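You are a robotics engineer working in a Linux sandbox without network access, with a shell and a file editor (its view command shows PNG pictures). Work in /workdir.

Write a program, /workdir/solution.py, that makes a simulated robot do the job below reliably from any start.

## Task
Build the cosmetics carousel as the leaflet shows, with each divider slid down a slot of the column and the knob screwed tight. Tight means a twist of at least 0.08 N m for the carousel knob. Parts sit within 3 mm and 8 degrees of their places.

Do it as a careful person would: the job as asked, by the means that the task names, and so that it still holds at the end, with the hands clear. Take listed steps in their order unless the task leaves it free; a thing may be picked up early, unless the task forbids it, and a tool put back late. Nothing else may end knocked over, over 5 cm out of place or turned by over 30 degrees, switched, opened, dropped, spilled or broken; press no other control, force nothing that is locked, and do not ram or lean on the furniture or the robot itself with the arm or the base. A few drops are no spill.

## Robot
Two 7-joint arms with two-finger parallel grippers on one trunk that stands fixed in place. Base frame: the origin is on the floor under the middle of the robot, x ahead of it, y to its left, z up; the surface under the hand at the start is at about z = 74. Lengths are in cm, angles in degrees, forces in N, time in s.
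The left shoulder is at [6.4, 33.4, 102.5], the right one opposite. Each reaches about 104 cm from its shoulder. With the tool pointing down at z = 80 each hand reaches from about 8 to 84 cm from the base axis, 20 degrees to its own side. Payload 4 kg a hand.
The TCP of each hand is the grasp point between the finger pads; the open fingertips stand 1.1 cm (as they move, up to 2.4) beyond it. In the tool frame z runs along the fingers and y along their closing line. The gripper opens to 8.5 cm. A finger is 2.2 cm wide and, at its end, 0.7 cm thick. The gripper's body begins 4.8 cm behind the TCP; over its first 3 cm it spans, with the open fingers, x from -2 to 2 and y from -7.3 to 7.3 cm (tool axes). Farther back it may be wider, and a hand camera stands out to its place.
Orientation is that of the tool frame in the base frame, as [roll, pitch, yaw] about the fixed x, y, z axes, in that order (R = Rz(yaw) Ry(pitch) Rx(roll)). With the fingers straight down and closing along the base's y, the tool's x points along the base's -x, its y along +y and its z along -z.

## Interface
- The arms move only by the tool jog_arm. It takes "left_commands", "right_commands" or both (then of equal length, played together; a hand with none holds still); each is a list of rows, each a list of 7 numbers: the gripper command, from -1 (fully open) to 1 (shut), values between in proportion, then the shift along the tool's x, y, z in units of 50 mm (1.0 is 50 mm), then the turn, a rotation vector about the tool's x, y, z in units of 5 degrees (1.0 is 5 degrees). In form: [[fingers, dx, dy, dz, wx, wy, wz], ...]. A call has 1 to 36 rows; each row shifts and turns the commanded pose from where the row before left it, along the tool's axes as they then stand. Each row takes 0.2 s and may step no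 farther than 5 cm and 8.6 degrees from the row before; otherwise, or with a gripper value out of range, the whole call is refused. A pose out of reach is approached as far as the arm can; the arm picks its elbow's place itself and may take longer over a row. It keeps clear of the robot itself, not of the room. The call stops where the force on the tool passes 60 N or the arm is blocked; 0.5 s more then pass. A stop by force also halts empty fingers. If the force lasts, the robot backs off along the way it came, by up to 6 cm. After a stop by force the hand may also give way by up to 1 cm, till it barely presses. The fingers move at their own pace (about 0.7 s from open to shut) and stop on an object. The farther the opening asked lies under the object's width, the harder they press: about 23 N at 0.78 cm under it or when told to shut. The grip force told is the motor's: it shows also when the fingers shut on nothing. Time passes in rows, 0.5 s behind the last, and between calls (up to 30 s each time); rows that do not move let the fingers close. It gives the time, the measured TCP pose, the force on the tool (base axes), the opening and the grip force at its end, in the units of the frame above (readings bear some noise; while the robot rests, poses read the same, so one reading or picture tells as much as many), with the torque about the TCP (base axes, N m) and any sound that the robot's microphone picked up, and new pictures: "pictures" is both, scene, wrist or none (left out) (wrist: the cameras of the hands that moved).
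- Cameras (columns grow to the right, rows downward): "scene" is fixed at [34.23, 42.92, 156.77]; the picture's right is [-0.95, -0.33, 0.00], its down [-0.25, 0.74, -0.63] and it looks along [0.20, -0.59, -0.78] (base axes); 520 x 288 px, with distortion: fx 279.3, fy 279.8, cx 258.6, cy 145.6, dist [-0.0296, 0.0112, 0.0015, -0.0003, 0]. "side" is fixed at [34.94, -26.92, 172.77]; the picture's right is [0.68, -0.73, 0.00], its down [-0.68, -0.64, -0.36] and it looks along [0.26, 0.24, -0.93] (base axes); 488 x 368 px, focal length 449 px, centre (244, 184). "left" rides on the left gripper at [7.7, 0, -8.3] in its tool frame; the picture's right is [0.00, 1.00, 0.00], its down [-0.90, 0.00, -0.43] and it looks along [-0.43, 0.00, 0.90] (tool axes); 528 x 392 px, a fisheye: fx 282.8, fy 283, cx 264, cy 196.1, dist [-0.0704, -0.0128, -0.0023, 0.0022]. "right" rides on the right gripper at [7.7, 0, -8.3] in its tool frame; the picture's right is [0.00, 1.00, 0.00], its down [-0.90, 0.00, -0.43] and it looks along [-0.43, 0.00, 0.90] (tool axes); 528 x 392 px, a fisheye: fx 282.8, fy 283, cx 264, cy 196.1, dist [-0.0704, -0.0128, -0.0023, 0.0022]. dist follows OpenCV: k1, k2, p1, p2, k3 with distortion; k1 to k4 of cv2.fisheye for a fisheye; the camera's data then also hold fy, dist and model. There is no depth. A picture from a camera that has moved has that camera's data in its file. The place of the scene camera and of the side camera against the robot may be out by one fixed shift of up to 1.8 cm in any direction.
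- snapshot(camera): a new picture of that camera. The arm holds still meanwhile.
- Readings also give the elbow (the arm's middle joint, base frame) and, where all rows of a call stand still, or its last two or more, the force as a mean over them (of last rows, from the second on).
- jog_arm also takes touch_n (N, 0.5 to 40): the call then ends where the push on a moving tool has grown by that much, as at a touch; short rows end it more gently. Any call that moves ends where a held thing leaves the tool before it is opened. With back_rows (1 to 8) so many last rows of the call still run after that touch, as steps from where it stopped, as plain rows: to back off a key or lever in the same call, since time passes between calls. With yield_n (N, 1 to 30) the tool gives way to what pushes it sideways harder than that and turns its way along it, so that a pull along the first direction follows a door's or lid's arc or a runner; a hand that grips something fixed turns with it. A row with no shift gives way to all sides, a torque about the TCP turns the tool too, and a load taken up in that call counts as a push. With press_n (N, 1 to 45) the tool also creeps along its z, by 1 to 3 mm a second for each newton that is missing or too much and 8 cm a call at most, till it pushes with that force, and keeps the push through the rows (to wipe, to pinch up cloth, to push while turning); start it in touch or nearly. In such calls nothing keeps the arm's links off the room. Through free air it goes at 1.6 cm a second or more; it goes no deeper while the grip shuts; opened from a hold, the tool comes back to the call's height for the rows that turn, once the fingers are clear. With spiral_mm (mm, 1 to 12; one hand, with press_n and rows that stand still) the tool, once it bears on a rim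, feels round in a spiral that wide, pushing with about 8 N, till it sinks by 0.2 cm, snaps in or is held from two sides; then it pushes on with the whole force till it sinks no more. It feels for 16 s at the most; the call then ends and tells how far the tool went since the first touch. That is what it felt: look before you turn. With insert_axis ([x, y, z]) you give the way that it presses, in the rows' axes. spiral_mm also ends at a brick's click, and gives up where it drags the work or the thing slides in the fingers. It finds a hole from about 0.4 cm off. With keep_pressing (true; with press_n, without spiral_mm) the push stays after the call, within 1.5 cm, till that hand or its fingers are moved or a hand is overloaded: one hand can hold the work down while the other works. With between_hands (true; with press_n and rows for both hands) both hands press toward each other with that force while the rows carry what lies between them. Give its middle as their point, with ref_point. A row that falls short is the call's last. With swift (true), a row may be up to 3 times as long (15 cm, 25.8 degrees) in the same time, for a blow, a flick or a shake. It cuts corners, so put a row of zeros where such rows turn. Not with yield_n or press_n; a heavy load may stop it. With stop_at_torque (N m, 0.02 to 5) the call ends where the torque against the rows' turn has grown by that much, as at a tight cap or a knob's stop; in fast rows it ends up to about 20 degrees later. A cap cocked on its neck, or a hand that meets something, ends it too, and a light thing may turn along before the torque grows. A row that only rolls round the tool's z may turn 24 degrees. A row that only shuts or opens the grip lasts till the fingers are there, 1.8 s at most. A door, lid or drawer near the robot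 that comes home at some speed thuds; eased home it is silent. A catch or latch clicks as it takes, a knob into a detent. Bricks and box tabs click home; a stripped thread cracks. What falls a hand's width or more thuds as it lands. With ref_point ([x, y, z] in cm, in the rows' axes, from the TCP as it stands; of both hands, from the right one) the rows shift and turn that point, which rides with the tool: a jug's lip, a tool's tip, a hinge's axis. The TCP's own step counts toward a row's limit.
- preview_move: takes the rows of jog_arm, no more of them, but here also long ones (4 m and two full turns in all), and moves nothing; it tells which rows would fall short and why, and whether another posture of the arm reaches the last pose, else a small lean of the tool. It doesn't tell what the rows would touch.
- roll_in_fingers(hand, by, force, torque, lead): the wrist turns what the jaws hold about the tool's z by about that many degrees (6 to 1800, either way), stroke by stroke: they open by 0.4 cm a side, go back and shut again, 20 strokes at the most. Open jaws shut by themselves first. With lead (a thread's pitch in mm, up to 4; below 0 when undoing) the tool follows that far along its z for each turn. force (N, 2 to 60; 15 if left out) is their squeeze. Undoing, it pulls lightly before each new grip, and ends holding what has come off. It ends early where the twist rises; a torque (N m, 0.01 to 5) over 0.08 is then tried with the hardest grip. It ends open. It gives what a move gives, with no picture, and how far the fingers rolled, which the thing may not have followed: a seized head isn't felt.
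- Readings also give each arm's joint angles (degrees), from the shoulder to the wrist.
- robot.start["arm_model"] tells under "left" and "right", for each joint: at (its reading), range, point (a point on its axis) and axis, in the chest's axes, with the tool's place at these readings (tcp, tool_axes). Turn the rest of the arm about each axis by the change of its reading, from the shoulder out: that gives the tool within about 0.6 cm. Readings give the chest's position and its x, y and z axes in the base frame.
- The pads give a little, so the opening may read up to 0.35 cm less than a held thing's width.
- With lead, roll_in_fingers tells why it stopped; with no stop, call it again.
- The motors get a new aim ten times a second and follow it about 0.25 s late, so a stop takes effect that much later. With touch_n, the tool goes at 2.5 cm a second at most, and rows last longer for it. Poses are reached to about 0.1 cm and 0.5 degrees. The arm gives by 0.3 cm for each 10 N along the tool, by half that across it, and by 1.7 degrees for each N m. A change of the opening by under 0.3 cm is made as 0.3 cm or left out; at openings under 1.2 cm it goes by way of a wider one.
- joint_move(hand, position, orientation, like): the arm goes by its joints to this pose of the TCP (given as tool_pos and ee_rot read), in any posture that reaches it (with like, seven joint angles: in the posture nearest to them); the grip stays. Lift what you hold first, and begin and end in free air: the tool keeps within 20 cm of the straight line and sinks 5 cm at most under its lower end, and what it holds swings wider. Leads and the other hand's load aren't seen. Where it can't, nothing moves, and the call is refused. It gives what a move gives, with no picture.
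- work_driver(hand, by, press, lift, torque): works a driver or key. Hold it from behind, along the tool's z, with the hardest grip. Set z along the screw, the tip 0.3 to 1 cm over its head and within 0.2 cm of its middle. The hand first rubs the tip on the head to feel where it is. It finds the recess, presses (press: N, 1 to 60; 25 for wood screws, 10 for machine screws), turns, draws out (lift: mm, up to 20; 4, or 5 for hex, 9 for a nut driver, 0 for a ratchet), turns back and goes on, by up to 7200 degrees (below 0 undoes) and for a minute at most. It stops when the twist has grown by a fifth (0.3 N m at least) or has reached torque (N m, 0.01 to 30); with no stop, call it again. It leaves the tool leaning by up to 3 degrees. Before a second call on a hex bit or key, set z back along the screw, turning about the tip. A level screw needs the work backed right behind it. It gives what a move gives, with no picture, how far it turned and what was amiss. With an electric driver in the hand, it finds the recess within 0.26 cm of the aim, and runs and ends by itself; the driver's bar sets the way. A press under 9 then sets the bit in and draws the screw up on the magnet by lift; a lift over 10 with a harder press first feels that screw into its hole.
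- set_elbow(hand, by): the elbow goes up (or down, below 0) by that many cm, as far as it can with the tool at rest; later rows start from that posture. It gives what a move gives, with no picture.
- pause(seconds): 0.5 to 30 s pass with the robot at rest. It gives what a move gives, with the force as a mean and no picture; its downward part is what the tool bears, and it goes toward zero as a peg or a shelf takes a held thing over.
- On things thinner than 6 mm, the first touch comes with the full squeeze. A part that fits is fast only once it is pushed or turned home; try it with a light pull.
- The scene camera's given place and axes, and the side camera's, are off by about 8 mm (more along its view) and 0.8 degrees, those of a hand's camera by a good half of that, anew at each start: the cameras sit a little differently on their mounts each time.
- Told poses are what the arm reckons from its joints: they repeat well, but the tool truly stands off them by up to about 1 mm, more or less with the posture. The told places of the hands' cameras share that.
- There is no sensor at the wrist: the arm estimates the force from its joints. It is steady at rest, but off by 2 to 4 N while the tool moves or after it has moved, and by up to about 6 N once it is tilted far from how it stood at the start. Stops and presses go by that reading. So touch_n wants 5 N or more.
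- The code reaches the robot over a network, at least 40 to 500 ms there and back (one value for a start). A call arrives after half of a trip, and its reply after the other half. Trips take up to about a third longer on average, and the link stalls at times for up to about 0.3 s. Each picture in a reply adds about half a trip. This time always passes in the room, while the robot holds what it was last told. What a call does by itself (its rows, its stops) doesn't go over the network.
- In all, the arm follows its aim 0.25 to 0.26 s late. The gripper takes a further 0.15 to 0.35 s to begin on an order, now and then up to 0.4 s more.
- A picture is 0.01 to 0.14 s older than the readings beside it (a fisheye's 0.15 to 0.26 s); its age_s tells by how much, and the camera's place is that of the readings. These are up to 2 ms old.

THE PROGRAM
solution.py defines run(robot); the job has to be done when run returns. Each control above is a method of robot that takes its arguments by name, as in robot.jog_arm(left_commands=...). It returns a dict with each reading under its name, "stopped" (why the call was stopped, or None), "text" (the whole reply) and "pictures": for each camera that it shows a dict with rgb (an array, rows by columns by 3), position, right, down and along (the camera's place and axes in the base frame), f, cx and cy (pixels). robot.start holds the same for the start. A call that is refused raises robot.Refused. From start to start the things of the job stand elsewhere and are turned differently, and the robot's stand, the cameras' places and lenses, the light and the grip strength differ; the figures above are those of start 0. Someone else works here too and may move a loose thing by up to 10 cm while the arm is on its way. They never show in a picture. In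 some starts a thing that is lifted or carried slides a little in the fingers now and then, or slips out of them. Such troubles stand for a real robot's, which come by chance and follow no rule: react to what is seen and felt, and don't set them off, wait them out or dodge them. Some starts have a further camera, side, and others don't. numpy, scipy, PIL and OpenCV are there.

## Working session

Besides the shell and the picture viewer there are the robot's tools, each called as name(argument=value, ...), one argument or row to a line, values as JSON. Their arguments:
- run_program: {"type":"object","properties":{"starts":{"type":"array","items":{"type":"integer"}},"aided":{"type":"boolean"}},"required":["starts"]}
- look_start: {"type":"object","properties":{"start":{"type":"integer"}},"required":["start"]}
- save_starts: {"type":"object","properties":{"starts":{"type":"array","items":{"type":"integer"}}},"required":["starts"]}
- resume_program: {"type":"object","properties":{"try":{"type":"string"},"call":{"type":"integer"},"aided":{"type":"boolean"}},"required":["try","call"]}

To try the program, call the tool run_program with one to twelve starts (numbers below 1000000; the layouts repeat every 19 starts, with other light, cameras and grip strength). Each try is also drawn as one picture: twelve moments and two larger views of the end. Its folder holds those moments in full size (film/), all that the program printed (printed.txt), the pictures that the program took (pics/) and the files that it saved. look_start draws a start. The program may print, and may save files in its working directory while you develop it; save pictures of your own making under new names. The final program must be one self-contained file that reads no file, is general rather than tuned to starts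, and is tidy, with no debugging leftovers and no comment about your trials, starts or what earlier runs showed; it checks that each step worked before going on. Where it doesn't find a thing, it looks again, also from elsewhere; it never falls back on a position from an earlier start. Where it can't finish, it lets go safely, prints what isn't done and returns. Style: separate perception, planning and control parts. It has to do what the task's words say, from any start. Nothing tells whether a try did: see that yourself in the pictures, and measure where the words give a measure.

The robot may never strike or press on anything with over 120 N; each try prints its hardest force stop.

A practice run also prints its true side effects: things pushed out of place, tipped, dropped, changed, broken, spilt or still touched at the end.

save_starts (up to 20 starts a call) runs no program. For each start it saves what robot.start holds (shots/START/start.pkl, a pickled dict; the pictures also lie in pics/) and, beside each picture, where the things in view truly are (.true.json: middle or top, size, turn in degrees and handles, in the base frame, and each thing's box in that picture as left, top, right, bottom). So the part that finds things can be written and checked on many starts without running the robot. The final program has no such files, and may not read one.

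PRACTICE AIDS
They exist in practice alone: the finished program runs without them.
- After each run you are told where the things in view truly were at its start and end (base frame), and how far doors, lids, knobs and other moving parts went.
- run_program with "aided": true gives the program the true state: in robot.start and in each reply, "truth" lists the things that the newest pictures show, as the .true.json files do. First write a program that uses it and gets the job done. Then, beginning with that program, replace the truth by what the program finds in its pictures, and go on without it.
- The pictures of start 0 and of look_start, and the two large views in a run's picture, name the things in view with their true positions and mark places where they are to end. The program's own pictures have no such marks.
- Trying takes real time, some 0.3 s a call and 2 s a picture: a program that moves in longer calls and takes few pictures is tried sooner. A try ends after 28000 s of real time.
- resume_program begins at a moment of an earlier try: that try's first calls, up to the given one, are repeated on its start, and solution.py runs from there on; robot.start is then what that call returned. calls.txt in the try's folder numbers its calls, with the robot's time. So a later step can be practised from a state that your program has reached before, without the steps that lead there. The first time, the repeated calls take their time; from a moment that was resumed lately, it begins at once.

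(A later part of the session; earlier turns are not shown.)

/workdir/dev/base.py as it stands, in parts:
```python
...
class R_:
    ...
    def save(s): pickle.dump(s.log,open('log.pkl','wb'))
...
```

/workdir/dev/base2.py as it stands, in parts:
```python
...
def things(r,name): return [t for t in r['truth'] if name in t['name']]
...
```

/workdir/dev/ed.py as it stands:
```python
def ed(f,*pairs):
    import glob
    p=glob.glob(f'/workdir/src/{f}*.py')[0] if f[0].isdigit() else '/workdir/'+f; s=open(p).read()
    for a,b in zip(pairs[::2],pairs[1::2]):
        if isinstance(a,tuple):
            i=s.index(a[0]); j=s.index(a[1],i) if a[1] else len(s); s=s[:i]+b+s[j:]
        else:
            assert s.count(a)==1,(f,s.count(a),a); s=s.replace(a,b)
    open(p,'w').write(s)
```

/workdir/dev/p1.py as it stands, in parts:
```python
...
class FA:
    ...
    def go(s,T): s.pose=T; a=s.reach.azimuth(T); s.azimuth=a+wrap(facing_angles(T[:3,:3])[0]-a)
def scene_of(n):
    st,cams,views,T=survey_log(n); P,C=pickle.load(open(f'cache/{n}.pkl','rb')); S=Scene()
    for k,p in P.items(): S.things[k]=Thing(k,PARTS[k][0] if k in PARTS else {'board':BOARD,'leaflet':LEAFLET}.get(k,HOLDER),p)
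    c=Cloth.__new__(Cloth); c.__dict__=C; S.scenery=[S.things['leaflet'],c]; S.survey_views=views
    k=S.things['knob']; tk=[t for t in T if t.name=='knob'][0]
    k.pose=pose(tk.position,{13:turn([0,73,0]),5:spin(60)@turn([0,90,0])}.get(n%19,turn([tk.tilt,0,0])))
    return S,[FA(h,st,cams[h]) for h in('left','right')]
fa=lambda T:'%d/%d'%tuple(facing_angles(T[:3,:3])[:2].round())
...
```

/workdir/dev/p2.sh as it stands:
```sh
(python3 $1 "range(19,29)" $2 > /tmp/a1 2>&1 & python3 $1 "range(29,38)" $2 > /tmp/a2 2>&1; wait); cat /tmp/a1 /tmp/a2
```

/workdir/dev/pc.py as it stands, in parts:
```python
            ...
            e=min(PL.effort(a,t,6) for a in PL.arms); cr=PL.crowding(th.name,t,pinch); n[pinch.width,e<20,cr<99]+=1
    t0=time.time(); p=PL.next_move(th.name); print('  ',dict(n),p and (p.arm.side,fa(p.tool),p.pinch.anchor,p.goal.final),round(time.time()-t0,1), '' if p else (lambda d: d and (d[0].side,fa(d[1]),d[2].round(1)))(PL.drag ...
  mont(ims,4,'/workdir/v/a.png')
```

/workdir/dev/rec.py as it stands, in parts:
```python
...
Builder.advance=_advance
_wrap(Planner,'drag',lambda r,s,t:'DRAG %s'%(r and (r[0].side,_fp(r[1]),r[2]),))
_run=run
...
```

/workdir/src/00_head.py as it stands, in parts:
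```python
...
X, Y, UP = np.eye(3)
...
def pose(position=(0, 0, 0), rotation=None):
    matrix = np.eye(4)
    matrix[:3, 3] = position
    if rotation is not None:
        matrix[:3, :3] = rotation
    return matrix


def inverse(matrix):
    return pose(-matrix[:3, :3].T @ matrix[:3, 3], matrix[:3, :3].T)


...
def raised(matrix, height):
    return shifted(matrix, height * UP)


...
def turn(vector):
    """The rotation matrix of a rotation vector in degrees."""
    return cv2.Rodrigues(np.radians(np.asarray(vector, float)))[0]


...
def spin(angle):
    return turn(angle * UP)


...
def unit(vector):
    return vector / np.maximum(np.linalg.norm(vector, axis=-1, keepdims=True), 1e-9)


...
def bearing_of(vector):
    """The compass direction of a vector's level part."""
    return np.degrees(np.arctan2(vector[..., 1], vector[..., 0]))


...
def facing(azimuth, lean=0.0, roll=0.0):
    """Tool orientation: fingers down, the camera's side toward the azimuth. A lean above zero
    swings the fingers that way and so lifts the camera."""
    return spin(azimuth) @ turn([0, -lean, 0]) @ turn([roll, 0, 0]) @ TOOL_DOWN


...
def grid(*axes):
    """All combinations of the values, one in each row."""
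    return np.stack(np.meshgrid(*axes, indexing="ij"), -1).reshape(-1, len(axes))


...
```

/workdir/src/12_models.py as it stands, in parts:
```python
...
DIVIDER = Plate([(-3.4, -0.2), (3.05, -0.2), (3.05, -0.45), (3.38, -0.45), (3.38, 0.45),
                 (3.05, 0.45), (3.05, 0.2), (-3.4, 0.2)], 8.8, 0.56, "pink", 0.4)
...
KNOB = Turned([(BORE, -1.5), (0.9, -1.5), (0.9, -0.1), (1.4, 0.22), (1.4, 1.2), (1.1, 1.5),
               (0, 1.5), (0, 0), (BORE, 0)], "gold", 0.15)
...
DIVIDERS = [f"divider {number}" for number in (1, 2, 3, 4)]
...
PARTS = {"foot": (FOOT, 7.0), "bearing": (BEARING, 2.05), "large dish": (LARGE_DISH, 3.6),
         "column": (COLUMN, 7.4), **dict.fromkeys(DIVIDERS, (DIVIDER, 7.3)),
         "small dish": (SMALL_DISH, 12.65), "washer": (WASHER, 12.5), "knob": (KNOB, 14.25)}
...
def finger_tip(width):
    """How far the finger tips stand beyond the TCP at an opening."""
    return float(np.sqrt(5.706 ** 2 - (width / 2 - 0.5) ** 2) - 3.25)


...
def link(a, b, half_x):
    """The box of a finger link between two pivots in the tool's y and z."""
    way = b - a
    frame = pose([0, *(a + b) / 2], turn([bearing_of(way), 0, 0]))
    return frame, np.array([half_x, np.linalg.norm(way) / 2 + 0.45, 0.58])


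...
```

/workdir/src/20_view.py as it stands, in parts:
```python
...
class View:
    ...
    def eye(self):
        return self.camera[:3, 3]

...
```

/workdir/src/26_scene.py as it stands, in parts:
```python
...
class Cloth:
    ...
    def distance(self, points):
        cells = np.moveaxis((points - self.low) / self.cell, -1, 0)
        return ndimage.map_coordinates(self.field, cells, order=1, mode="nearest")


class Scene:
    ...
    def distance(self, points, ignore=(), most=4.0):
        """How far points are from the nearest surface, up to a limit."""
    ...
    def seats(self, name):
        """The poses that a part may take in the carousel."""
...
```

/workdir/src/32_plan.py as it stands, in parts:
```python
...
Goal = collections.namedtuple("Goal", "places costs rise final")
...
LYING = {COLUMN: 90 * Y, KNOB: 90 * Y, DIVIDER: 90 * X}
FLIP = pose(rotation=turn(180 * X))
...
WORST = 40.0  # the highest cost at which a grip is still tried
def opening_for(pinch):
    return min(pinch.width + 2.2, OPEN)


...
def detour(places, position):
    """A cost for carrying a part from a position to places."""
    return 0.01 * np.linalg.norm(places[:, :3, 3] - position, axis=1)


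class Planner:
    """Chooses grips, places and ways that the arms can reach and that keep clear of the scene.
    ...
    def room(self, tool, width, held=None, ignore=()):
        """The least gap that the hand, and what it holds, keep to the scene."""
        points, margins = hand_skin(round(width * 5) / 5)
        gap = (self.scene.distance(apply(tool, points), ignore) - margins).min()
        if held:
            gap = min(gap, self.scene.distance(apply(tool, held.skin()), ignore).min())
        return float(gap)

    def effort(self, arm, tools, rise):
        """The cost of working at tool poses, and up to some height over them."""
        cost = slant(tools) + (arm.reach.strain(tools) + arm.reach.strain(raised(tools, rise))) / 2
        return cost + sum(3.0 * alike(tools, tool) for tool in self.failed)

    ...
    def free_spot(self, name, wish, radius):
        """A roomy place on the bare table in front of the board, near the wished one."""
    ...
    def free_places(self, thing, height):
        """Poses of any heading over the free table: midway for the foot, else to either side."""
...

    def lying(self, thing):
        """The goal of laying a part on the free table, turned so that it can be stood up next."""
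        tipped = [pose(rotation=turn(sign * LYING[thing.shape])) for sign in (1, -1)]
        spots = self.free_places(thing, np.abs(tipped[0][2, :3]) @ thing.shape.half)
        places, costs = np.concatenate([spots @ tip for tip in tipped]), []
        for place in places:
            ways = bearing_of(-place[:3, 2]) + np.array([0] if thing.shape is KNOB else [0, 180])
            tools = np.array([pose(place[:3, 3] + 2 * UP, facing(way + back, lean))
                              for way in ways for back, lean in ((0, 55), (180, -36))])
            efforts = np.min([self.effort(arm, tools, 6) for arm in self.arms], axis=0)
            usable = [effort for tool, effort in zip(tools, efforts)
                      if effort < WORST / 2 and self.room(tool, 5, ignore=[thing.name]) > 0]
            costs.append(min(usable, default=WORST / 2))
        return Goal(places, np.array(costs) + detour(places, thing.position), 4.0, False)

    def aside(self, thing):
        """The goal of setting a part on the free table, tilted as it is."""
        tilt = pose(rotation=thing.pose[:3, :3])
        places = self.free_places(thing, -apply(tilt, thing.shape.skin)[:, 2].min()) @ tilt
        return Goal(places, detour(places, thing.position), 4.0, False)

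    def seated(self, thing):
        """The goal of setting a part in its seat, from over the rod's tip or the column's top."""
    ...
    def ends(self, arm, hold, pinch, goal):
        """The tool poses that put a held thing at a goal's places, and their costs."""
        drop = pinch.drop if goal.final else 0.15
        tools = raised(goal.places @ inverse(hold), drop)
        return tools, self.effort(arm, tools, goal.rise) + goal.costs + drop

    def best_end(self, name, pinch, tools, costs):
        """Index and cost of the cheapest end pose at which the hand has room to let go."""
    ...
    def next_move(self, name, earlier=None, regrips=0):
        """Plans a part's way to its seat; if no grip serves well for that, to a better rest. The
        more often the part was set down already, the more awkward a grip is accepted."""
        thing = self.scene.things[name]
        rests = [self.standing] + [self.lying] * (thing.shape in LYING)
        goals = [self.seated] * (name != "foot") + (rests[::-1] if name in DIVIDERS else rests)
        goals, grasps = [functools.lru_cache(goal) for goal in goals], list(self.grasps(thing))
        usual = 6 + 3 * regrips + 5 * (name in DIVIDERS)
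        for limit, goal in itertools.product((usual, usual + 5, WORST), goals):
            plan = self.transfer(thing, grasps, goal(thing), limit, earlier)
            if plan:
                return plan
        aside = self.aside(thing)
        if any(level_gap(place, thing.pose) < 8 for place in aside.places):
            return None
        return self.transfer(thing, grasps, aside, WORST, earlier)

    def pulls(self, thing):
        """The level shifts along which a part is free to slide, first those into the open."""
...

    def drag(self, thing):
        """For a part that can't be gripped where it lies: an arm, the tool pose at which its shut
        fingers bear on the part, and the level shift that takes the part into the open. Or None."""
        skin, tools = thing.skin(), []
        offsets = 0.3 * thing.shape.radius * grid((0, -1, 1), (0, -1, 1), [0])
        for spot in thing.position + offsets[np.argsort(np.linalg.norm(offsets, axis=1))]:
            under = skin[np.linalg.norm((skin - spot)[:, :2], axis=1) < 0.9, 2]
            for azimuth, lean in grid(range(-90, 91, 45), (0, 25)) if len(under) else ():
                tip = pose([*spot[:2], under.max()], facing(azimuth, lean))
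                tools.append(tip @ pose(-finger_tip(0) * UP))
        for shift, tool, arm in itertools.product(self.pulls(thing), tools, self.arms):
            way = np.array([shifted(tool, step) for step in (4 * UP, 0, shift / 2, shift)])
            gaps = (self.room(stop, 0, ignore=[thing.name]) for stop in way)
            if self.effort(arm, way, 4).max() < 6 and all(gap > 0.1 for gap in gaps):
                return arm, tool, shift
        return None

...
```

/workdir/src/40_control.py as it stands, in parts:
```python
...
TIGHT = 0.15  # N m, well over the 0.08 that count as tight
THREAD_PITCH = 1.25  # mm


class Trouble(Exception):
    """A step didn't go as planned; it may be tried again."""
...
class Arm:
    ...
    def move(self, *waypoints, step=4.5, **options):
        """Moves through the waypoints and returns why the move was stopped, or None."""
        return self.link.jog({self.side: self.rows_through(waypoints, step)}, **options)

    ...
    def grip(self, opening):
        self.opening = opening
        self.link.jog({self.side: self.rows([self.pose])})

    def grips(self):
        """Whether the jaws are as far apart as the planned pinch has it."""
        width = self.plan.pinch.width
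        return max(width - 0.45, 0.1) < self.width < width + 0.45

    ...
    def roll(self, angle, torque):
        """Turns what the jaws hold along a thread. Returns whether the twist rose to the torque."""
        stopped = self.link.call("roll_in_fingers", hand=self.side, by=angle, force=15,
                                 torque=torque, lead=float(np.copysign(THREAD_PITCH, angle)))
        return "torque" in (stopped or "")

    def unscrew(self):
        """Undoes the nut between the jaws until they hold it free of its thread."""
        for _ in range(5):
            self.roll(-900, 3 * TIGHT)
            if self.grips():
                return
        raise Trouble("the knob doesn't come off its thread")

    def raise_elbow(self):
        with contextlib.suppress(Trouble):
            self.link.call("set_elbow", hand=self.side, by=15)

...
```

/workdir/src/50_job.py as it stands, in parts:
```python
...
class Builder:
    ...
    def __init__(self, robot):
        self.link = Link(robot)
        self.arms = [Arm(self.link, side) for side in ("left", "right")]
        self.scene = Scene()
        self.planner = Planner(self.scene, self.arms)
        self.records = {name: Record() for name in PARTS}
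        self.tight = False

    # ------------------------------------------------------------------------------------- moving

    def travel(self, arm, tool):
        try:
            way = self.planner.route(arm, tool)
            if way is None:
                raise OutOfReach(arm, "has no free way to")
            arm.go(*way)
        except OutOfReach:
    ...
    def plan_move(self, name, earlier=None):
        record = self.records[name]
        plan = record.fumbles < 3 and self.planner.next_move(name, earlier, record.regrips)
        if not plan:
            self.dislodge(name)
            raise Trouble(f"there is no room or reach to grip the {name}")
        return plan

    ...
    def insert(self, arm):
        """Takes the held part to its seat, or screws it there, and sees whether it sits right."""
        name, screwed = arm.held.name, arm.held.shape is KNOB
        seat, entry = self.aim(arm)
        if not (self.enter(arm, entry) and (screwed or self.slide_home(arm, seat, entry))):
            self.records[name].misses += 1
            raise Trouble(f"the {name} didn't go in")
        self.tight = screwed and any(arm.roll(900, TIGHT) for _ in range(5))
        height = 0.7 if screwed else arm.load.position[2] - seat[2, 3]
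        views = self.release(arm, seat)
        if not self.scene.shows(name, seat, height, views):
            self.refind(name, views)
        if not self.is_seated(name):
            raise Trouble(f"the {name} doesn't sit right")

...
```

```bash
cd /workdir; cp -r src cache/src_015; python3 - <<'E'
import sys; sys.path.insert(0,'dev')
from ed import ed
ed('40',
'THREAD_PITCH = 1.25  # mm\n','THREAD_PITCH = 1.25  # mm\nTHREAD_LENGTH = 7.5  # mm, from the knob\'s first touch to its seat\n',
('    def unscrew(self):','    def raise_elbow'),
'''    def turn_back(self, tool):
        """Lifts the hand off the thread, and turns it as it stood at a tool pose."""
        above = raised(self.pose, 1.5)
        self.move(above, pose(above[:3, 3], tool[:3, :3]))

    def screw(self):
        """Turns the nut between the jaws down its thread, and lets go. Returns whether it came
        tight; a rise of the twist well before the thread's end counts only if it comes again."""
        start, travel, rises = self.pose, 0.0, 0
        for _ in range(5):
            rises = rises + 1 if self.roll(900, TIGHT) else 0
            travel += THREAD_PITCH * self.link.readings["fingers rolled"] / 360
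            tight = rises > (travel < 0.85 * THREAD_LENGTH)
            if tight:
                break
        self.grip(opening_for(self.plan.pinch))
        self.turn_back(start)
        return tight

    def unscrew(self):
        """Undoes the nut between the jaws until they hold it free of its thread."""
        start = self.pose
        for _ in range(5):
            self.roll(-900, 3 * TIGHT)
            if self.grips():
                self.turn_back(start)
                return
        raise Trouble("the knob doesn't come off its thread")

''')
ed('50','screwed and any(arm.roll(900, TIGHT) for _ in range(5))','screwed and arm.screw()',
'''        record = self.records[name]
        way = (record.stuck or record.fumbles) and self.planner.drag(self.scene.things[name])
''','''        record, thing = self.records[name], self.scene.things[name]
        way = (record.stuck or record.fumbles) and self.planner.drag(thing, record.stuck)
''')
ed('32',
('    def lying(self, thing):','    def aside'),
'''    def lying(self, thing):
        """The goal of laying a part on the free table, turned so that it can be stood up next; a
        divider, so that it can go from there into a free slot."""
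        tipped = [pose(rotation=turn(sign * LYING[thing.shape])) for sign in (1, -1)]
        spots = self.free_places(thing, np.abs(tipped[0][2, :3]) @ thing.shape.half)
        places, costs = np.concatenate([spots @ tip for tip in tipped]), []
        flips = [np.eye(4)] + [FLIP] * (thing.shape is not KNOB)
        slots = self.scene.seats(thing.name) if thing.shape is DIVIDER else []
        for place in places:
            least = WORST / 2
            for flip, (back, lean), arm in itertools.product(flips, ((0, 55), (180, -36)), self.arms):
                way = bearing_of(-(place @ flip)[:3, 2])
                tool = pose(place[:3, 3] + 2 * UP, facing(way + back, lean))
                cost = self.effort(arm, tool, 6)
                if len(slots):
                    cost += self.effort(arm, slots @ inverse(place @ flip) @ tool, 9).min()
                if cost < least and self.room(tool, 5, ignore=[thing.name]) > 0:
                    least = cost
            costs.append(least)
        return Goal(places, np.array(costs) + detour(places, thing.position), 4.0, False)

''',
'''        goals = [self.seated] * (name != "foot") + (rests[::-1] if name in DIVIDERS else rests)
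''','''        if name in DIVIDERS and regrips % 3 < 2:
            rests.reverse()
        goals = [self.seated] * (name != "foot") + rests
''',
('    def drag(self, thing):','    # ---------------------------'),
'''    def tips_behind(self, thing, shift):
        """Places for the finger tips from which to push a part along a shift, the lowest first."""
        way, skin = unit(shift), thing.skin()
        ahead = skin[np.abs((skin - thing.position) @ np.cross(way, UP)) < 1.2]
        x, y, _ = thing.position + (((ahead - thing.position) @ way).min() - 1.6) * way
        return grid([x], [y], np.arange(self.scene.table + 0.25, ahead[:, 2].max() - 0.1, 0.3))

    def tips_on_top(self, thing):
        """Places for the finger tips at which to bear on a part, the most central first."""
        skin, offsets = thing.skin(), 0.3 * thing.shape.radius * grid((0, -1, 1), (0, -1, 1), [0])
        spots = thing.position + offsets[np.argsort(np.linalg.norm(offsets, axis=1))]
        unders = [skin[np.linalg.norm((skin - spot)[:, :2], axis=1) < 0.9, 2] for spot in spots]
        return [(x, y, under.max()) for (x, y, _), under in zip(spots, unders) if len(under)]

    def drag(self, thing, attempt):
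        """For a part that can't be gripped where it lies: an arm, the tool pose at which its shut
        fingers stand behind the part or, every other attempt, bear on it, and the level shift that
        takes the part into the open. Or None."""
        hands = [pose(rotation=facing(azimuth, lean)) @ pose(-finger_tip(0) * UP)
                 for azimuth, lean in grid(range(-90, 91, 45), (0, 25))]
        for push, shift in itertools.product((attempt % 2, 1 - attempt % 2), self.pulls(thing)):
            tips = self.tips_behind(thing, shift) if push else self.tips_on_top(thing)
            for tip, hand, arm in itertools.product(tips, hands, self.arms):
                way = np.array([pose(tip + step) @ hand for step in (0 * UP, shift / 2, shift, 4 * UP)])
                gaps = (self.room(stop, 0, ignore=[thing.name]) for stop in way)
                if self.effort(arm, way, 4).max() < 6 and all(gap > 0.1 for gap in gaps):
                    return arm, way[0], shift
        return None

''')
E
sed -i "s/lambda r,s,t:'DRAG/lambda r,s,t,n:'DRAG/" dev/rec.py; sed -i 's/(PL.drag(th))/(PL.drag(th,1))/' dev/pc.py
awk 'length>100{print FILENAME": "FNR}' src/*.py; cd dev; time python3 pc.py "[(42,314),(42,336),(42,378)]"
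cat > p5.py <<'E'
# Monte Carlo: flat divider for the last slot
from p1 import *
for n in eval(sys.argv[1]):
  rng=np.random.default_rng(n)
  for rep in range(3):
    S,arms=scene_of(n); PL=Planner(S,arms)
    f=S.things['foot']; f.pose=pose(PL.free_spot('foot',(46,0),15)+7*UP); S.built=['foot']
    for name in list(PARTS)[1:7]:
        S.things[name].pose=S.seats(name)[rng.integers(len(S.seats(name)))]
        if name=='column': S.things[name].pose=S.things[name].pose@pose(rotation=spin(rng.uniform(0,90)))
        S.built.append(name)
    name='divider 4'; th=S.things[name]
    while True:
        th.pose=pose([rng.uniform(36,66),rng.uniform(-32,32),S.table+.3],spin(rng.uniform(0,360))@turn(90*X))
        if S.distance(th.skin()+.8*UP,[name]).min()<.5: th.pose[2,3]+=.9
        if S.distance(th.skin()+.8*UP,[name]).min()>.5: break
    out=[]; t0=time.time()
    for k in range(7):
        p=PL.next_move(name,None,k)
        if not p: out.append('NOPLAN'); break
        E_=PL.ends(p.arm,p.hold,p.pinch,p.goal); i=PL.best_end(name,p.pinch,*E_)[0]
        kind='seat' if p.goal.final else 'stand' if abs(p.goal.places[i][2,2])>.9 else 'lie'
        out.append(f"{kind}{p.arm.side[0]} {fa(p.tool)}>{fa(E_[0][i])}")
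        if p.goal.final: break
        th.pose=p.goal.places[i]
    print(n,round(time.time()-t0),' | '.join(out),flush=True)
E
cd ..; sh dev/p2.sh dev/p5.py
```

```text
src/32_plan.py: 136
src/32_plan.py: 278
42 314 [45.7 -2.4 76.4] zrow [ 0.64 -0.77  0.01]
   {(0.4, np.True_, False): 26, (0.4, np.False_, False): 18, (0.85, np.False_, False): 2} None 0.7 ('left', '-90/0', array([-4. , -6.9,  0. ]))
42 336 [45.5 -3.3 76.4] zrow [ 0.63 -0.77 -0.01]
   {(0.4, np.True_, False): 28, (0.4, np.False_, False): 16, (0.85, np.False_, False): 2} None 0.7 ('left', '-90/0', array([-4. , -6.9,  0. ]))
42 378 [46.  -5.8 76.4] zrow [ 0.63 -0.77 -0.01]
   {(0.4, np.True_, False): 20, (0.4, np.False_, False): 24, (0.85, np.True_, False): 8, (0.85, np.False_, False): 2} None 0.7 ('left', '0/25', array([-4. , -6.9,  0. ]))
19 0 seatr -120/-45>115/45
19 0 liel 66/-12>-60/-12 | seatr -60/-36>127/54
19 0 seatl -104/45>-97/-45
20 0 lier -54/0>45/0 | seatl -135/55>11/-35
20 0 seatl 23/-36>40/54
20 1 liel 78/0>-60/0 | seatr 120/55>-82/-35
21 0 seatr 62/45>-26/-45
21 0 seatl -15/-25>-119/65
21 0 seatr -39/-36>110/54
22 0 seatl -143/-45>-82/45
22 0 liel 62/-12>-45/-12 | seatr 135/55>-40/-35
22 0 seatr -86/35>-98/-55
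23 0 seatr -17/55>-78/-35
23 0 seatl -106/45>-138/-45
23 0 seatr 97/55>-41/-35
24 0 seatl 45/-36>-128/54
24 0 seatl 101/55>74/-35
24 0 seatl -136/55>4/-35
25 0 seatr -93/-36>109/54
25 1 lier 13/0>45/0 | seatr 45/-25>110/65
25 1 liel 111/0>-60/0 | seatr 120/55>-36/-35
26 0 liel -42/0>-135/0 | seatl -135/55>6/-35
26 0 seatr 97/55>-164/-35
26 0 liel -3/0>-45/0 | seatr 135/55>-40/-35
27 0 seatl -86/55>-169/-35
27 0 seatl -123/-36>-5/54
27 0 liel -37/0>-60/0 | seatr 120/55>-22/-35
28 0 seatr 13/45>-111/-45
28 0 seatl 154/-25>-106/65
28 0 seatr 127/55>-88/-35
29 0 seatl -128/55>-133/-35
29 0 liel 40/-12>-30/-12 | seatr 150/55>-69/-35
29 0 seatl -110/-36>-104/54
30 0 seatr 28/55>-172/-35
30 0 seatl 51/-36>-127/54
30 0 liel -34/0>-60/0 | seatr 120/55>-35/-35
31 0 seatr -72/45>-29/-45
31 0 seatr -14/63>-63/-27
31 0 seatl -127/-36>26/54
32 0 seatr 78/55>-56/-35
32 0 liel 59/0>-45/0 | seatr 135/55>-49/-35
32 0 liel -51/0>-135/0 | seatl -135/45>37/-45
33 1 lier 96/0>60/0 | seatl -120/55>172/-35
33 0 liel 19/0>-60/0 | seatr 120/55>-80/-35
33 0 seatl 17/-36>-141/54
34 0 seatl -133/55>22/-35
34 0 seatr -26/63>177/-27
34 0 seatr 123/55>-8/-35
35 0 seatr 73/-36>84/54
35 0 liel 39/0>-60/0 | seatr 120/55>-99/-35
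35 0 seatr -26/-36>93/54
36 0 seatl -77/45>80/-45
36 1 liel -19/0>-45/0 | seatr 135/55>-77/-35
36 0 liel 12/0>-45/0 | seatr 135/55>-21/-35
37 0 seatr -51/-36>96/54
37 0 seatl -88/55>22/-35
37 0 liel -132/0>-60/0 | seatr 120/55>-14/-35
real	0m30.566s
user	0m30.515s
sys	0m0.360s
```

```bash
cd /workdir; python3 - <<'E'
import sys; sys.path.insert(0,'dev')
from ed import ed
ed('32',
'''        flips = [np.eye(4)] + [FLIP] * (thing.shape is not KNOB)
''','''        flips, leans = [np.eye(4)] + [FLIP] * (thing.shape is not KNOB), ((0, 55), (180, -36))
''',
'itertools.product(flips, ((0, 55), (180, -36)), self.arms)','itertools.product(flips, leans, self.arms)',
'''                way = np.array([pose(tip + step) @ hand for step in (0 * UP, shift / 2, shift, 4 * UP)])
''','''                way = np.array([pose(tip + step) @ hand for step in (0, shift / 2, shift, 4 * UP)])
''',
'return [(x, y, under.max()) for (x, y, _), under in zip(spots, unders) if len(under)]',
'return [np.r_[spot[:2], under.max()] for spot, under in zip(spots, unders) if len(under)]')
E
awk 'length>100{print FILENAME": "FNR}' src/*.py; cd dev; sed -i 's/(d\[0\].side,fa(d\[1\]),/(d[0].side,fa(d[1]),d[1][:3,3].round(1),/' pc.py; time python3 pc.py "[(42,314),(42,336),(42,378),(42,420)]"; cd ..; sh dev/p2.sh dev/p1.py
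```

```text
42 314 [45.7 -2.4 76.4] zrow [ 0.64 -0.77  0.01]
   {(0.4, np.True_, False): 26, (0.4, np.False_, False): 18, (0.85, np.False_, False): 2} None 0.7 ('left', '-90/0', array([48.9,  3.1, 77.6]), array([-4. , -6.9,  0. ]))
42 336 [45.5 -3.3 76.4] zrow [ 0.63 -0.77 -0.01]
   {(0.4, np.True_, False): 28, (0.4, np.False_, False): 16, (0.85, np.False_, False): 2} None 0.7 ('left', '-90/0', array([48.8,  2.4, 77.6]), array([-4. , -6.9,  0. ]))
42 378 [46.  -5.8 76.4] zrow [ 0.63 -0.77 -0.01]
   {(0.4, np.True_, False): 20, (0.4, np.False_, False): 24, (0.85, np.True_, False): 8, (0.85, np.False_, False): 2} None 0.7 ('left', '0/25', array([47.8, -0.9, 80.1]), array([-4. , -6.9,  0. ]))
42 420 [46.1 -5.7 76.4] zrow [ 0.64 -0.77  0.  ]
   {(0.4, np.True_, False): 20, (0.4, np.False_, False): 24, (0.85, np.True_, False): 6, (0.85, np.False_, False): 2} None 0.6 ('left', '0/25', array([47.8, -0.9, 80.1]), array([-4. , -6.9,  0. ]))
0 4 colL -159/55>-90/-35 knoR 45/0>60/0
1 5 beaL 1/0>-15/0@45,21 colL -2/0>0/0 knoR 0/0>45/0
2 4 colL -19/12>0/12 knoR 0/0>45/0
3 4 colL -15/0>-90/0 knoR 0/12>75/12@42,23 knoR 62/0>45/0
4 4 colL -34/0>0/0 knoR 30/0>60/0
5 4 colL 35/12>-90/12 knoL -120/55>45/-35@41,-23 knoL -57/0>-45/0
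6 3 colL -20/0>0/0 knoR 0/0>45/0
7 4 colL -32/-36>-135/55@41,-23 colL -45/0>-90/0 knoR 60/-12>15/-12@40,-23 knoR 15/0>45/0
8 4 colL -40/0>0/0 knoR 0/0>45/0
9 4 colL -27/0>-90/0 knoL -90/63>60/-27@50,-23 knoR -120/-45>105/45@52,22 knoL -15/0>-45/0
10 4 colL 0/24>-135/63@41,-21 colL -45/0>-90/0 knoR 60/0>45/0
11 4 colL 27/0>0/0 knoR 30/24>75/24@46,23 knoL -9/0>-45/0
12 3 colL -31/0>0/0 knoR 30/0>45/0
13 5 colL -53/12>-90/12 knoR 0/24>90/7@41,24 knoL 90/-45>-135/45@41,-23 knoL -60/0>-45/0
14 5 colL -17/24>0/24 knoR 75/-36>120/54@52,23 knoL 120/-45>-120/45@52,-22 knoR 11/0>45/0
15 4 colL 32/0>-90/0 knoR 60/-25>15/-25@40,-23 knoR 16/0>45/0
16 4 colL 53/0>0/0 knoR 0/24>60/24@51,23 knoL -17/0>-45/0
17 4 colL 42/24>-90/24 knoR 0/0>45/0
18 4 colL -29/12>0/12 knoR 75/0>45/0
real	0m40.587s
user	0m40.486s
sys	0m0.523s
```

View /workdir/start0/pics/000_side.png

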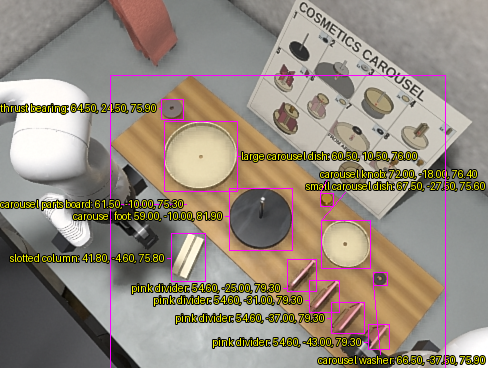

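View /workdir/runs/015_start41/film.png

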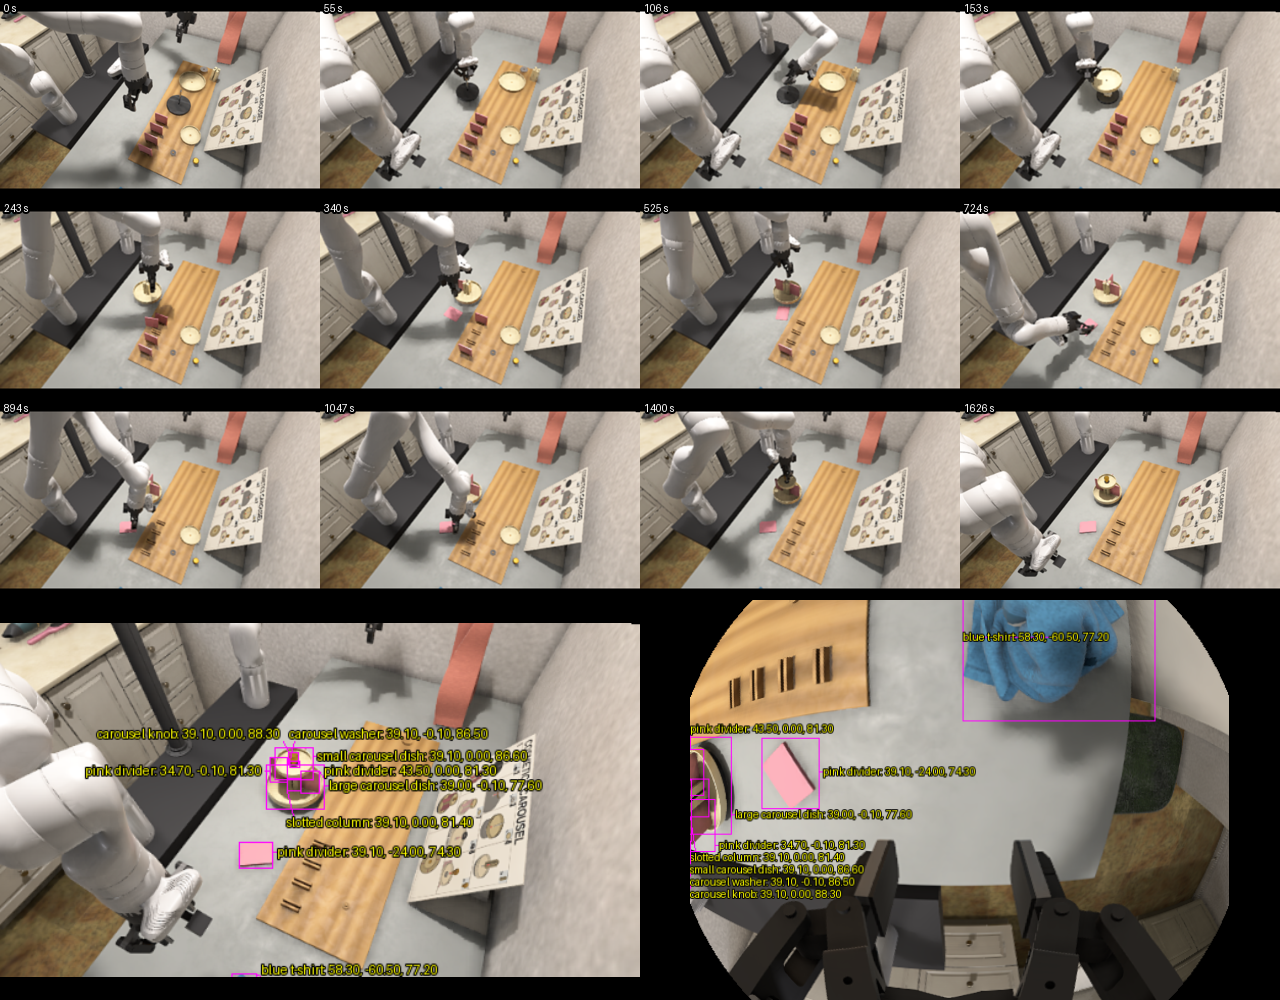

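```bash
cd /workdir; head -c 900 runs/015_start41/calls.txt; ls runs/015_start41/pics | head -6; ls runs/015_start41/film; du -sh runs; df -h . | tail -1
```

```text
1 2.4 s set_elbow
2 4.2 s set_elbow
3 10.5 s jog_arm
4 11.1 s snapshot
5 11.8 s snapshot
6 16.0 s jog_arm
7 16.4 s snapshot
8 17.2 s snapshot
9 19.7 s jog_arm
10 20.2 s snapshot
11 20.9 s snapshot
12 37.0 s jog_arm
13 38.2 s set_elbow
14 40.8 s jog_arm
15 41.3 s snapshot
16 43.5 s jog_arm
17 44.0 s snapshot
18 46.4 s jog_arm
19 48.9 s jog_arm
20 50.6 s jog_arm
21 52.4 s jog_arm
22 55.4 s jog_arm
23 56.1 s snapshot
24 58.8 s jog_arm
25 61.5 s jog_arm
26 63.3 s jog_arm
27 65.5 s jog_arm
28 66.0 s snapshot
29 68.1 s jog_arm
30 68.6 s snapshot
31 75.3 s jog_arm
32 75.8 s snapshot
33 77.9 s jog_arm
34 78.3 s snapshot
35 81.3 s jog_arm
36 83.8 s jog_arm
37 86.0 s jog_arm
38 88.2 s jog_arm
39 93.4 s jog_arm
40 93.8 s snapshot
41 96.3 s jog_arm
42 96.8 s snapshot
43 100.2 s jog_arm
44 100.6 s snapshot
45 105.5 s jog_arm
46 106.0 s snapshot
47 112.7 s jog_arm
48 114.5 s jog_arm
49 116.6 s jog_arm000_left.json
000_left.png
000_right.json
000_right.png
000_scene.json
000_scene.png
00_0s.png
01_55s.png
02_106s.png
03_153s.png
04_243s.png
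05_340s.png
06_525s.png
07_724s.png
08_894s.png
09_1047s.png
10_1400s.png
11_1626s.png
2.8G	runs
/dev/vda        252G  4.6G   77G   6% /
```

```bash
cd /workdir; python3 - <<'E'
import sys; sys.path.insert(0,'dev')
from ed import ed
ed('50','''                record.troubles += 1
''','''                print(f"Trouble with the {name}: {trouble}.")
                record.troubles += 1
''')
E
cat src/*.py > solution.py; python3 dev/unused.py; python3 -c "import solution"; awk 'length>100' solution.py; wc solution.py; sed -n 1,26p solution.py; grep -nE 'open\(|pickle|truth|print' solution.py; cp -r src cache/src_016; md5sum solution.py
```

```text
unused ['_']
undefined set()
attrs {'snapshot', 'uniform', 'normal', 'reverse', 'as_matrix', 'headings', 'inv', 'transpose', 'from_matrix', 'suppress', 'pop', 'namedtuple', 'from_rotvec', 'accumulate', 'Refused', 'sort', 'astype', 'final', 'items', 'solve', 'append', 'norm', 'max', 'any', 'as_rotvec', 'get', 'dataclass', 'fromkeys', 'mean', 'argmax', 'reshape', 'permutation', 'argmin', 'T', 'min', 'as_euler', 'tolist', 'ndim', 'from_euler', '_replace', 'svd', 'default_rng', 'join', 'sum'}
spacing 'u_cache(maxsize=None)\ndef hand_skin(width):\n '
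spacing 'u_cache(maxsize=None)\ndef halo(shape, gap):\n '
spacing 'dataclasses.dataclass\nclass Record:\n    """What'
  2300  13343 111850 solution.py
"""Builds the cosmetics carousel: foot, bearing, large dish, column, four dividers, small dish,
washer and knob, in the leaflet's order.

Lengths are in cm, angles in degrees, poses are 4 x 4 matrices in the base frame. The file has
these parts: geometry, models, perception, planning, control, and the job itself.
"""
import collections
import contextlib
import copy
import dataclasses
import functools
import itertools

import cv2
import numpy as np
from scipy import ndimage
from scipy.spatial.transform import Rotation

# ==================================================================================================
# Geometry
# ==================================================================================================

X, Y, UP = np.eye(3)
TOOL_DOWN = np.diag([1.0, -1.0, -1.0])


2259:                print(f"Trouble with the {name}: {trouble}.")
2296:        print(f"Not done: {', '.join(builder.missing())} ({trouble}).")
2298:        print("The carousel is built and its knob is tight.")
64501950b3775ad83f8b8ec0ae838154  solution.py
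```

run_program(
  starts=[100,102,104,105],
)

```text
start 100: the program ran to its end; ended at 808 s after 369 calls; force stops 0; side effects: none; picture: runs/016_start100/film.png
truly, at the start (base frame, cm): thrust bearing middle [64.5, 34.5, 75.9], turned 90.0 degrees; large carousel dish middle [48.2, 43.4, 75.7], turned 116.0 degrees; slotted column middle [73.0, 24.7, 79.4], turned 36.0 degrees; pink divider middle [54.6, -15.0, 79.3], turned -180.0 degrees; pink divider middle [54.6, -21.0, 79.3], turned -180.0 degrees; pink divider middle [54.6, -27.0, 79.3], turned -180.0 degrees; pink divider middle [54.6, -33.0, 79.3], turned -180.0 degrees; small carousel dish middle [72.6, -38.8, 75.6], turned -1.0 degrees; carousel washer middle [66.5, -27.5, 75.9], turned 90.0 degrees; carousel knob middle [40.5, -33.5, 75.4], turned 32.0 degrees; carousel foot middle [59.0, 0.0, 81.9], turned 90.0 degrees; carousel parts board middle [61.5, 0.0, 75.3], turned -90.0 degrees
truly, at the end (base frame, cm): thrust bearing middle [39.1, 0.0, 76.0], turned -166.0 degrees; large carousel dish middle [39.2, 0.0, 77.6], turned -6.0 degrees; slotted column middle [39.1, 0.1, 81.4], turned -90.0 degrees; pink divider middle [39.2, 4.5, 81.3], turned 90.0 degrees; pink divider middle [39.2, -4.3, 81.3], turned -90.0 degrees; pink divider middle [34.7, 0.0, 81.3], turned -179.0 degrees; pink divider middle [43.5, 0.1, 81.3], turned 0.0 degrees; small carousel dish middle [39.2, 0.1, 86.6], turned 55.0 degrees; carousel washer middle [39.2, 0.1, 86.5], turned 138.0 degrees; carousel knob middle [39.1, 0.1, 88.3], turned -127.0 degrees; blue t-shirt middle [58.3, -60.5, 77.2], its own corners (two of the hem, then the upper outer ends) [[50.4, -61.0, 74.1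], [57.6, -60.2, 74.1], [63.3, -70.4, 74.1], [52.8, -52.9, 74.1]], the middle of its top edge [66.7, -62.8, 74.5], 21% lying open
The carousel is built and its knob is tight.

start 102: the program ran to its end; ended at 766 s after 301 calls; force stops 0; side effects: none; picture: runs/016_start102/film.png
truly, at the start (base frame, cm): thrust bearing middle [64.5, 34.5, 75.9], turned 90.0 degrees; large carousel dish middle [53.9, 19.1, 76.0], turned -70.0 degrees; slotted column middle [41.6, 42.2, 75.8], turned 148.0 degrees; pink divider middle [54.6, -15.0, 79.3], turned 180.0 degrees; pink divider middle [54.6, -21.0, 79.3], turned 180.0 degrees; pink divider middle [54.6, -27.0, 79.3], turned 180.0 degrees; pink divider middle [54.6, -33.0, 79.3], turned 180.0 degrees; small carousel dish middle [65.9, -17.2, 75.6], turned -168.0 degrees; carousel washer middle [66.5, -27.5, 75.9], turned 90.0 degrees; carousel knob middle [52.7, -45.6, 75.5], turned -27.0 degrees; carousel foot middle [59.0, 0.0, 81.9], turned 90.0 degrees; carousel parts board middle [61.5, 0.0, 75.3], turned -90.0 degrees; carousel leaflet middle [89.3, -3.2, 87.3], turned -90.0 degrees
truly, at the end (base frame, cm): large carousel dish middle [38.8, -0.1, 77.6], turned -88.0 degrees; slotted column middle [38.9, -0.1, 81.4], turned -179.0 degrees; pink divider middle [38.8, 4.3, 81.3], turned 91.0 degrees; pink divider middle [38.9, -4.4, 81.3], turned -89.0 degrees; pink divider middle [34.5, -0.1, 81.3], turned -180.0 degrees; pink divider middle [43.4, 0.0, 81.3], turned 1.0 degrees; small carousel dish middle [39.0, 0.0, 86.6], turned -127.0 degrees; carousel washer middle [39.0, 0.0, 86.5], turned 125.0 degrees; carousel knob middle [38.9, 0.0, 88.3], turned -38.0 degrees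; blue t-shirt middle [58.3, -60.6, 77.2], its own corners (two of the hem, then the upper outer ends) [[50.4, -61.0, 74.1], [57.6, -60.2, 74.1], [63.2, -70.4, 74.1], [52.8, -52.9, 74.1]], the middle of its top edge [66.7, -62.9, 74.5], 21% lying open
The carousel is built and its knob is tight.

start 104: the program ran to its end; ended at 867 s after 319 calls; force stops 0; side effects: none; picture: runs/016_start104/film.png
truly, at the start (base frame, cm): thrust bearing middle [74.5, 24.5, 75.9], turned 90.0 degrees; large carousel dish middle [60.8, 8.6, 76.0], turned -85.0 degrees; slotted column middle [60.8, 26.3, 79.4], turned 63.0 degrees; pink divider middle [64.6, -25.0, 79.3], turned -180.0 degrees; pink divider middle [64.6, -31.0, 79.3], turned -180.0 degrees; pink divider middle [64.6, -37.0, 79.3], turned -180.0 degrees; pink divider middle [64.6, -43.0, 79.3], turned -180.0 degrees; small carousel dish middle [77.5, -27.5, 75.6], turned 90.0 degrees; carousel washer middle [76.5, -37.5, 75.9], turned 90.0 degrees; carousel knob middle [51.1, -46.6, 75.5], turned 89.0 degrees; carousel foot middle [69.0, -10.0, 81.9], turned 90.0 degrees
truly, at the end (base frame, cm): thrust bearing middle [40.0, -1.4, 76.0], turned -3.0 degrees; large carousel dish middle [40.0, -1.4, 77.6], turned -117.0 degrees; slotted column middle [39.9, -1.3, 81.4], turned -2.0 degrees; pink divider middle [39.7, -5.7, 81.3], turned -93.0 degrees; pink divider middle [35.6, -1.1, 81.3], turned 177.0 degrees; pink divider middle [40.2, 3.0, 81.3], turned 86.0 degrees; pink divider middle [44.3, -1.6, 81.3], turned -3.0 degrees; small carousel dish middle [39.9, -1.3, 86.6], turned 174.0 degrees; carousel washer middle [39.9, -1.3, 86.5], turned 130.0 degrees; carousel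 knob middle [40.0, -1.3, 88.3], turned 34.0 degrees; blue t-shirt middle [68.3, -70.5, 77.2], its own corners (two of the hem, then the upper outer ends) [[60.4, -71.0, 74.1], [67.6, -70.2, 74.1], [73.3, -80.4, 74.1], [62.8, -62.9, 74.1]], the middle of its top edge [76.7, -72.8, 74.5], 21% lying open
Trouble with the knob: the knob can't be put in place as it is held.
The carousel is built and its knob is tight.

start 105: the program ran to its end; ended at 921 s after 333 calls; force stops 0; side effects: none; picture: runs/016_start105/film.png
truly, at the start (base frame, cm): thrust bearing middle [64.5, 24.5, 75.9], turned 90.0 degrees; large carousel dish middle [48.8, 22.9, 76.0], turned -123.0 degrees; slotted column middle [78.3, 9.5, 78.6], turned 90.0 degrees; pink divider middle [54.6, -25.0, 79.3], turned -180.0 degrees; pink divider middle [54.6, -31.0, 79.3], turned -180.0 degrees; pink divider middle [54.6, -37.0, 79.3], turned -180.0 degrees; pink divider middle [54.6, -43.0, 79.3], turned -180.0 degrees; small carousel dish middle [56.5, -52.2, 75.3], turned -122.0 degrees; carousel washer middle [66.5, -37.5, 75.9], turned 90.0 degrees; carousel knob middle [74.5, -19.4, 76.4], turned -19.0 degrees; carousel foot middle [59.0, -10.0, 81.9], turned 90.0 degrees; carousel parts board middle [61.5, -10.0, 75.3], turned -90.0 degrees
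truly, at the end (base frame, cm): thrust bearing middle [39.4, 0.1, 76.0], turned -171.0 degrees; large carousel dish middle [39.3, 0.1, 77.6], turned -171.0 degrees; slotted column middle [39.3, 0.0, 81.4], turned -6.0 degrees; pink divider middle [38.9, -4.3, 81.3], turned -97.0 degrees; pink divider middle [35.0, 0.6, 81.3], turned 173.0 degrees; pink divider middle [39.8, 4.4, 81.3], turned 83.0 degrees; pink divider middle [43.6, -0.5, 81.3], turned -7.0 degrees; small carousel dish middle [39.3, 0.1, 86.6], turned -33.0 degrees; carousel washer middle [39.2, 0.1, 86.5], turned 127.0 degrees; carousel knob middle [39.3, 0.1, 88.3], turned -30.0 degrees; blue t-shirt middle [58.3, -70.5, 77.2], its own corners (two of the hem, then the upper outer ends) [[50.4, -71.0, 74.1], [57.6, -70.2, 74.1], [63.3, -80.4, 74.1], [52.8, -62.9, 74.1]], the middle of its top edge [66.7, -72.8, 74.5], 21% lying open
Trouble with the bearing: the bearing slipped out of the fingers.
Trouble with the divider 3: the divider 3 slipped out of the fingers.
Trouble with the divider 3: the fingers missed the divider 3.
The carousel is built and its knob is tight.
```

```bash
cd /workdir; cat > dev/ends.py <<'E'
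import sys,glob
from PIL import Image,ImageDraw
R=sorted(glob.glob(f'/workdir/runs/{sys.argv[1]}_*')); W=Image.new('RGB',(1280,360*((len(R)+1)//2)))
for i,r in enumerate(R):
    im=Image.open(sorted(glob.glob(r+'/film/11_*'))[0]).convert('RGB').resize((640,354),Image.LANCZOS); ImageDraw.Draw(im).text((4,4),r.split('/')[-1],fill='yellow'); W.paste(im,(640*(i%2),360*(i//2)))
W.save('/workdir/v/ends.png')
E
python3 dev/ends.py 016
```

```text
(no output)
```

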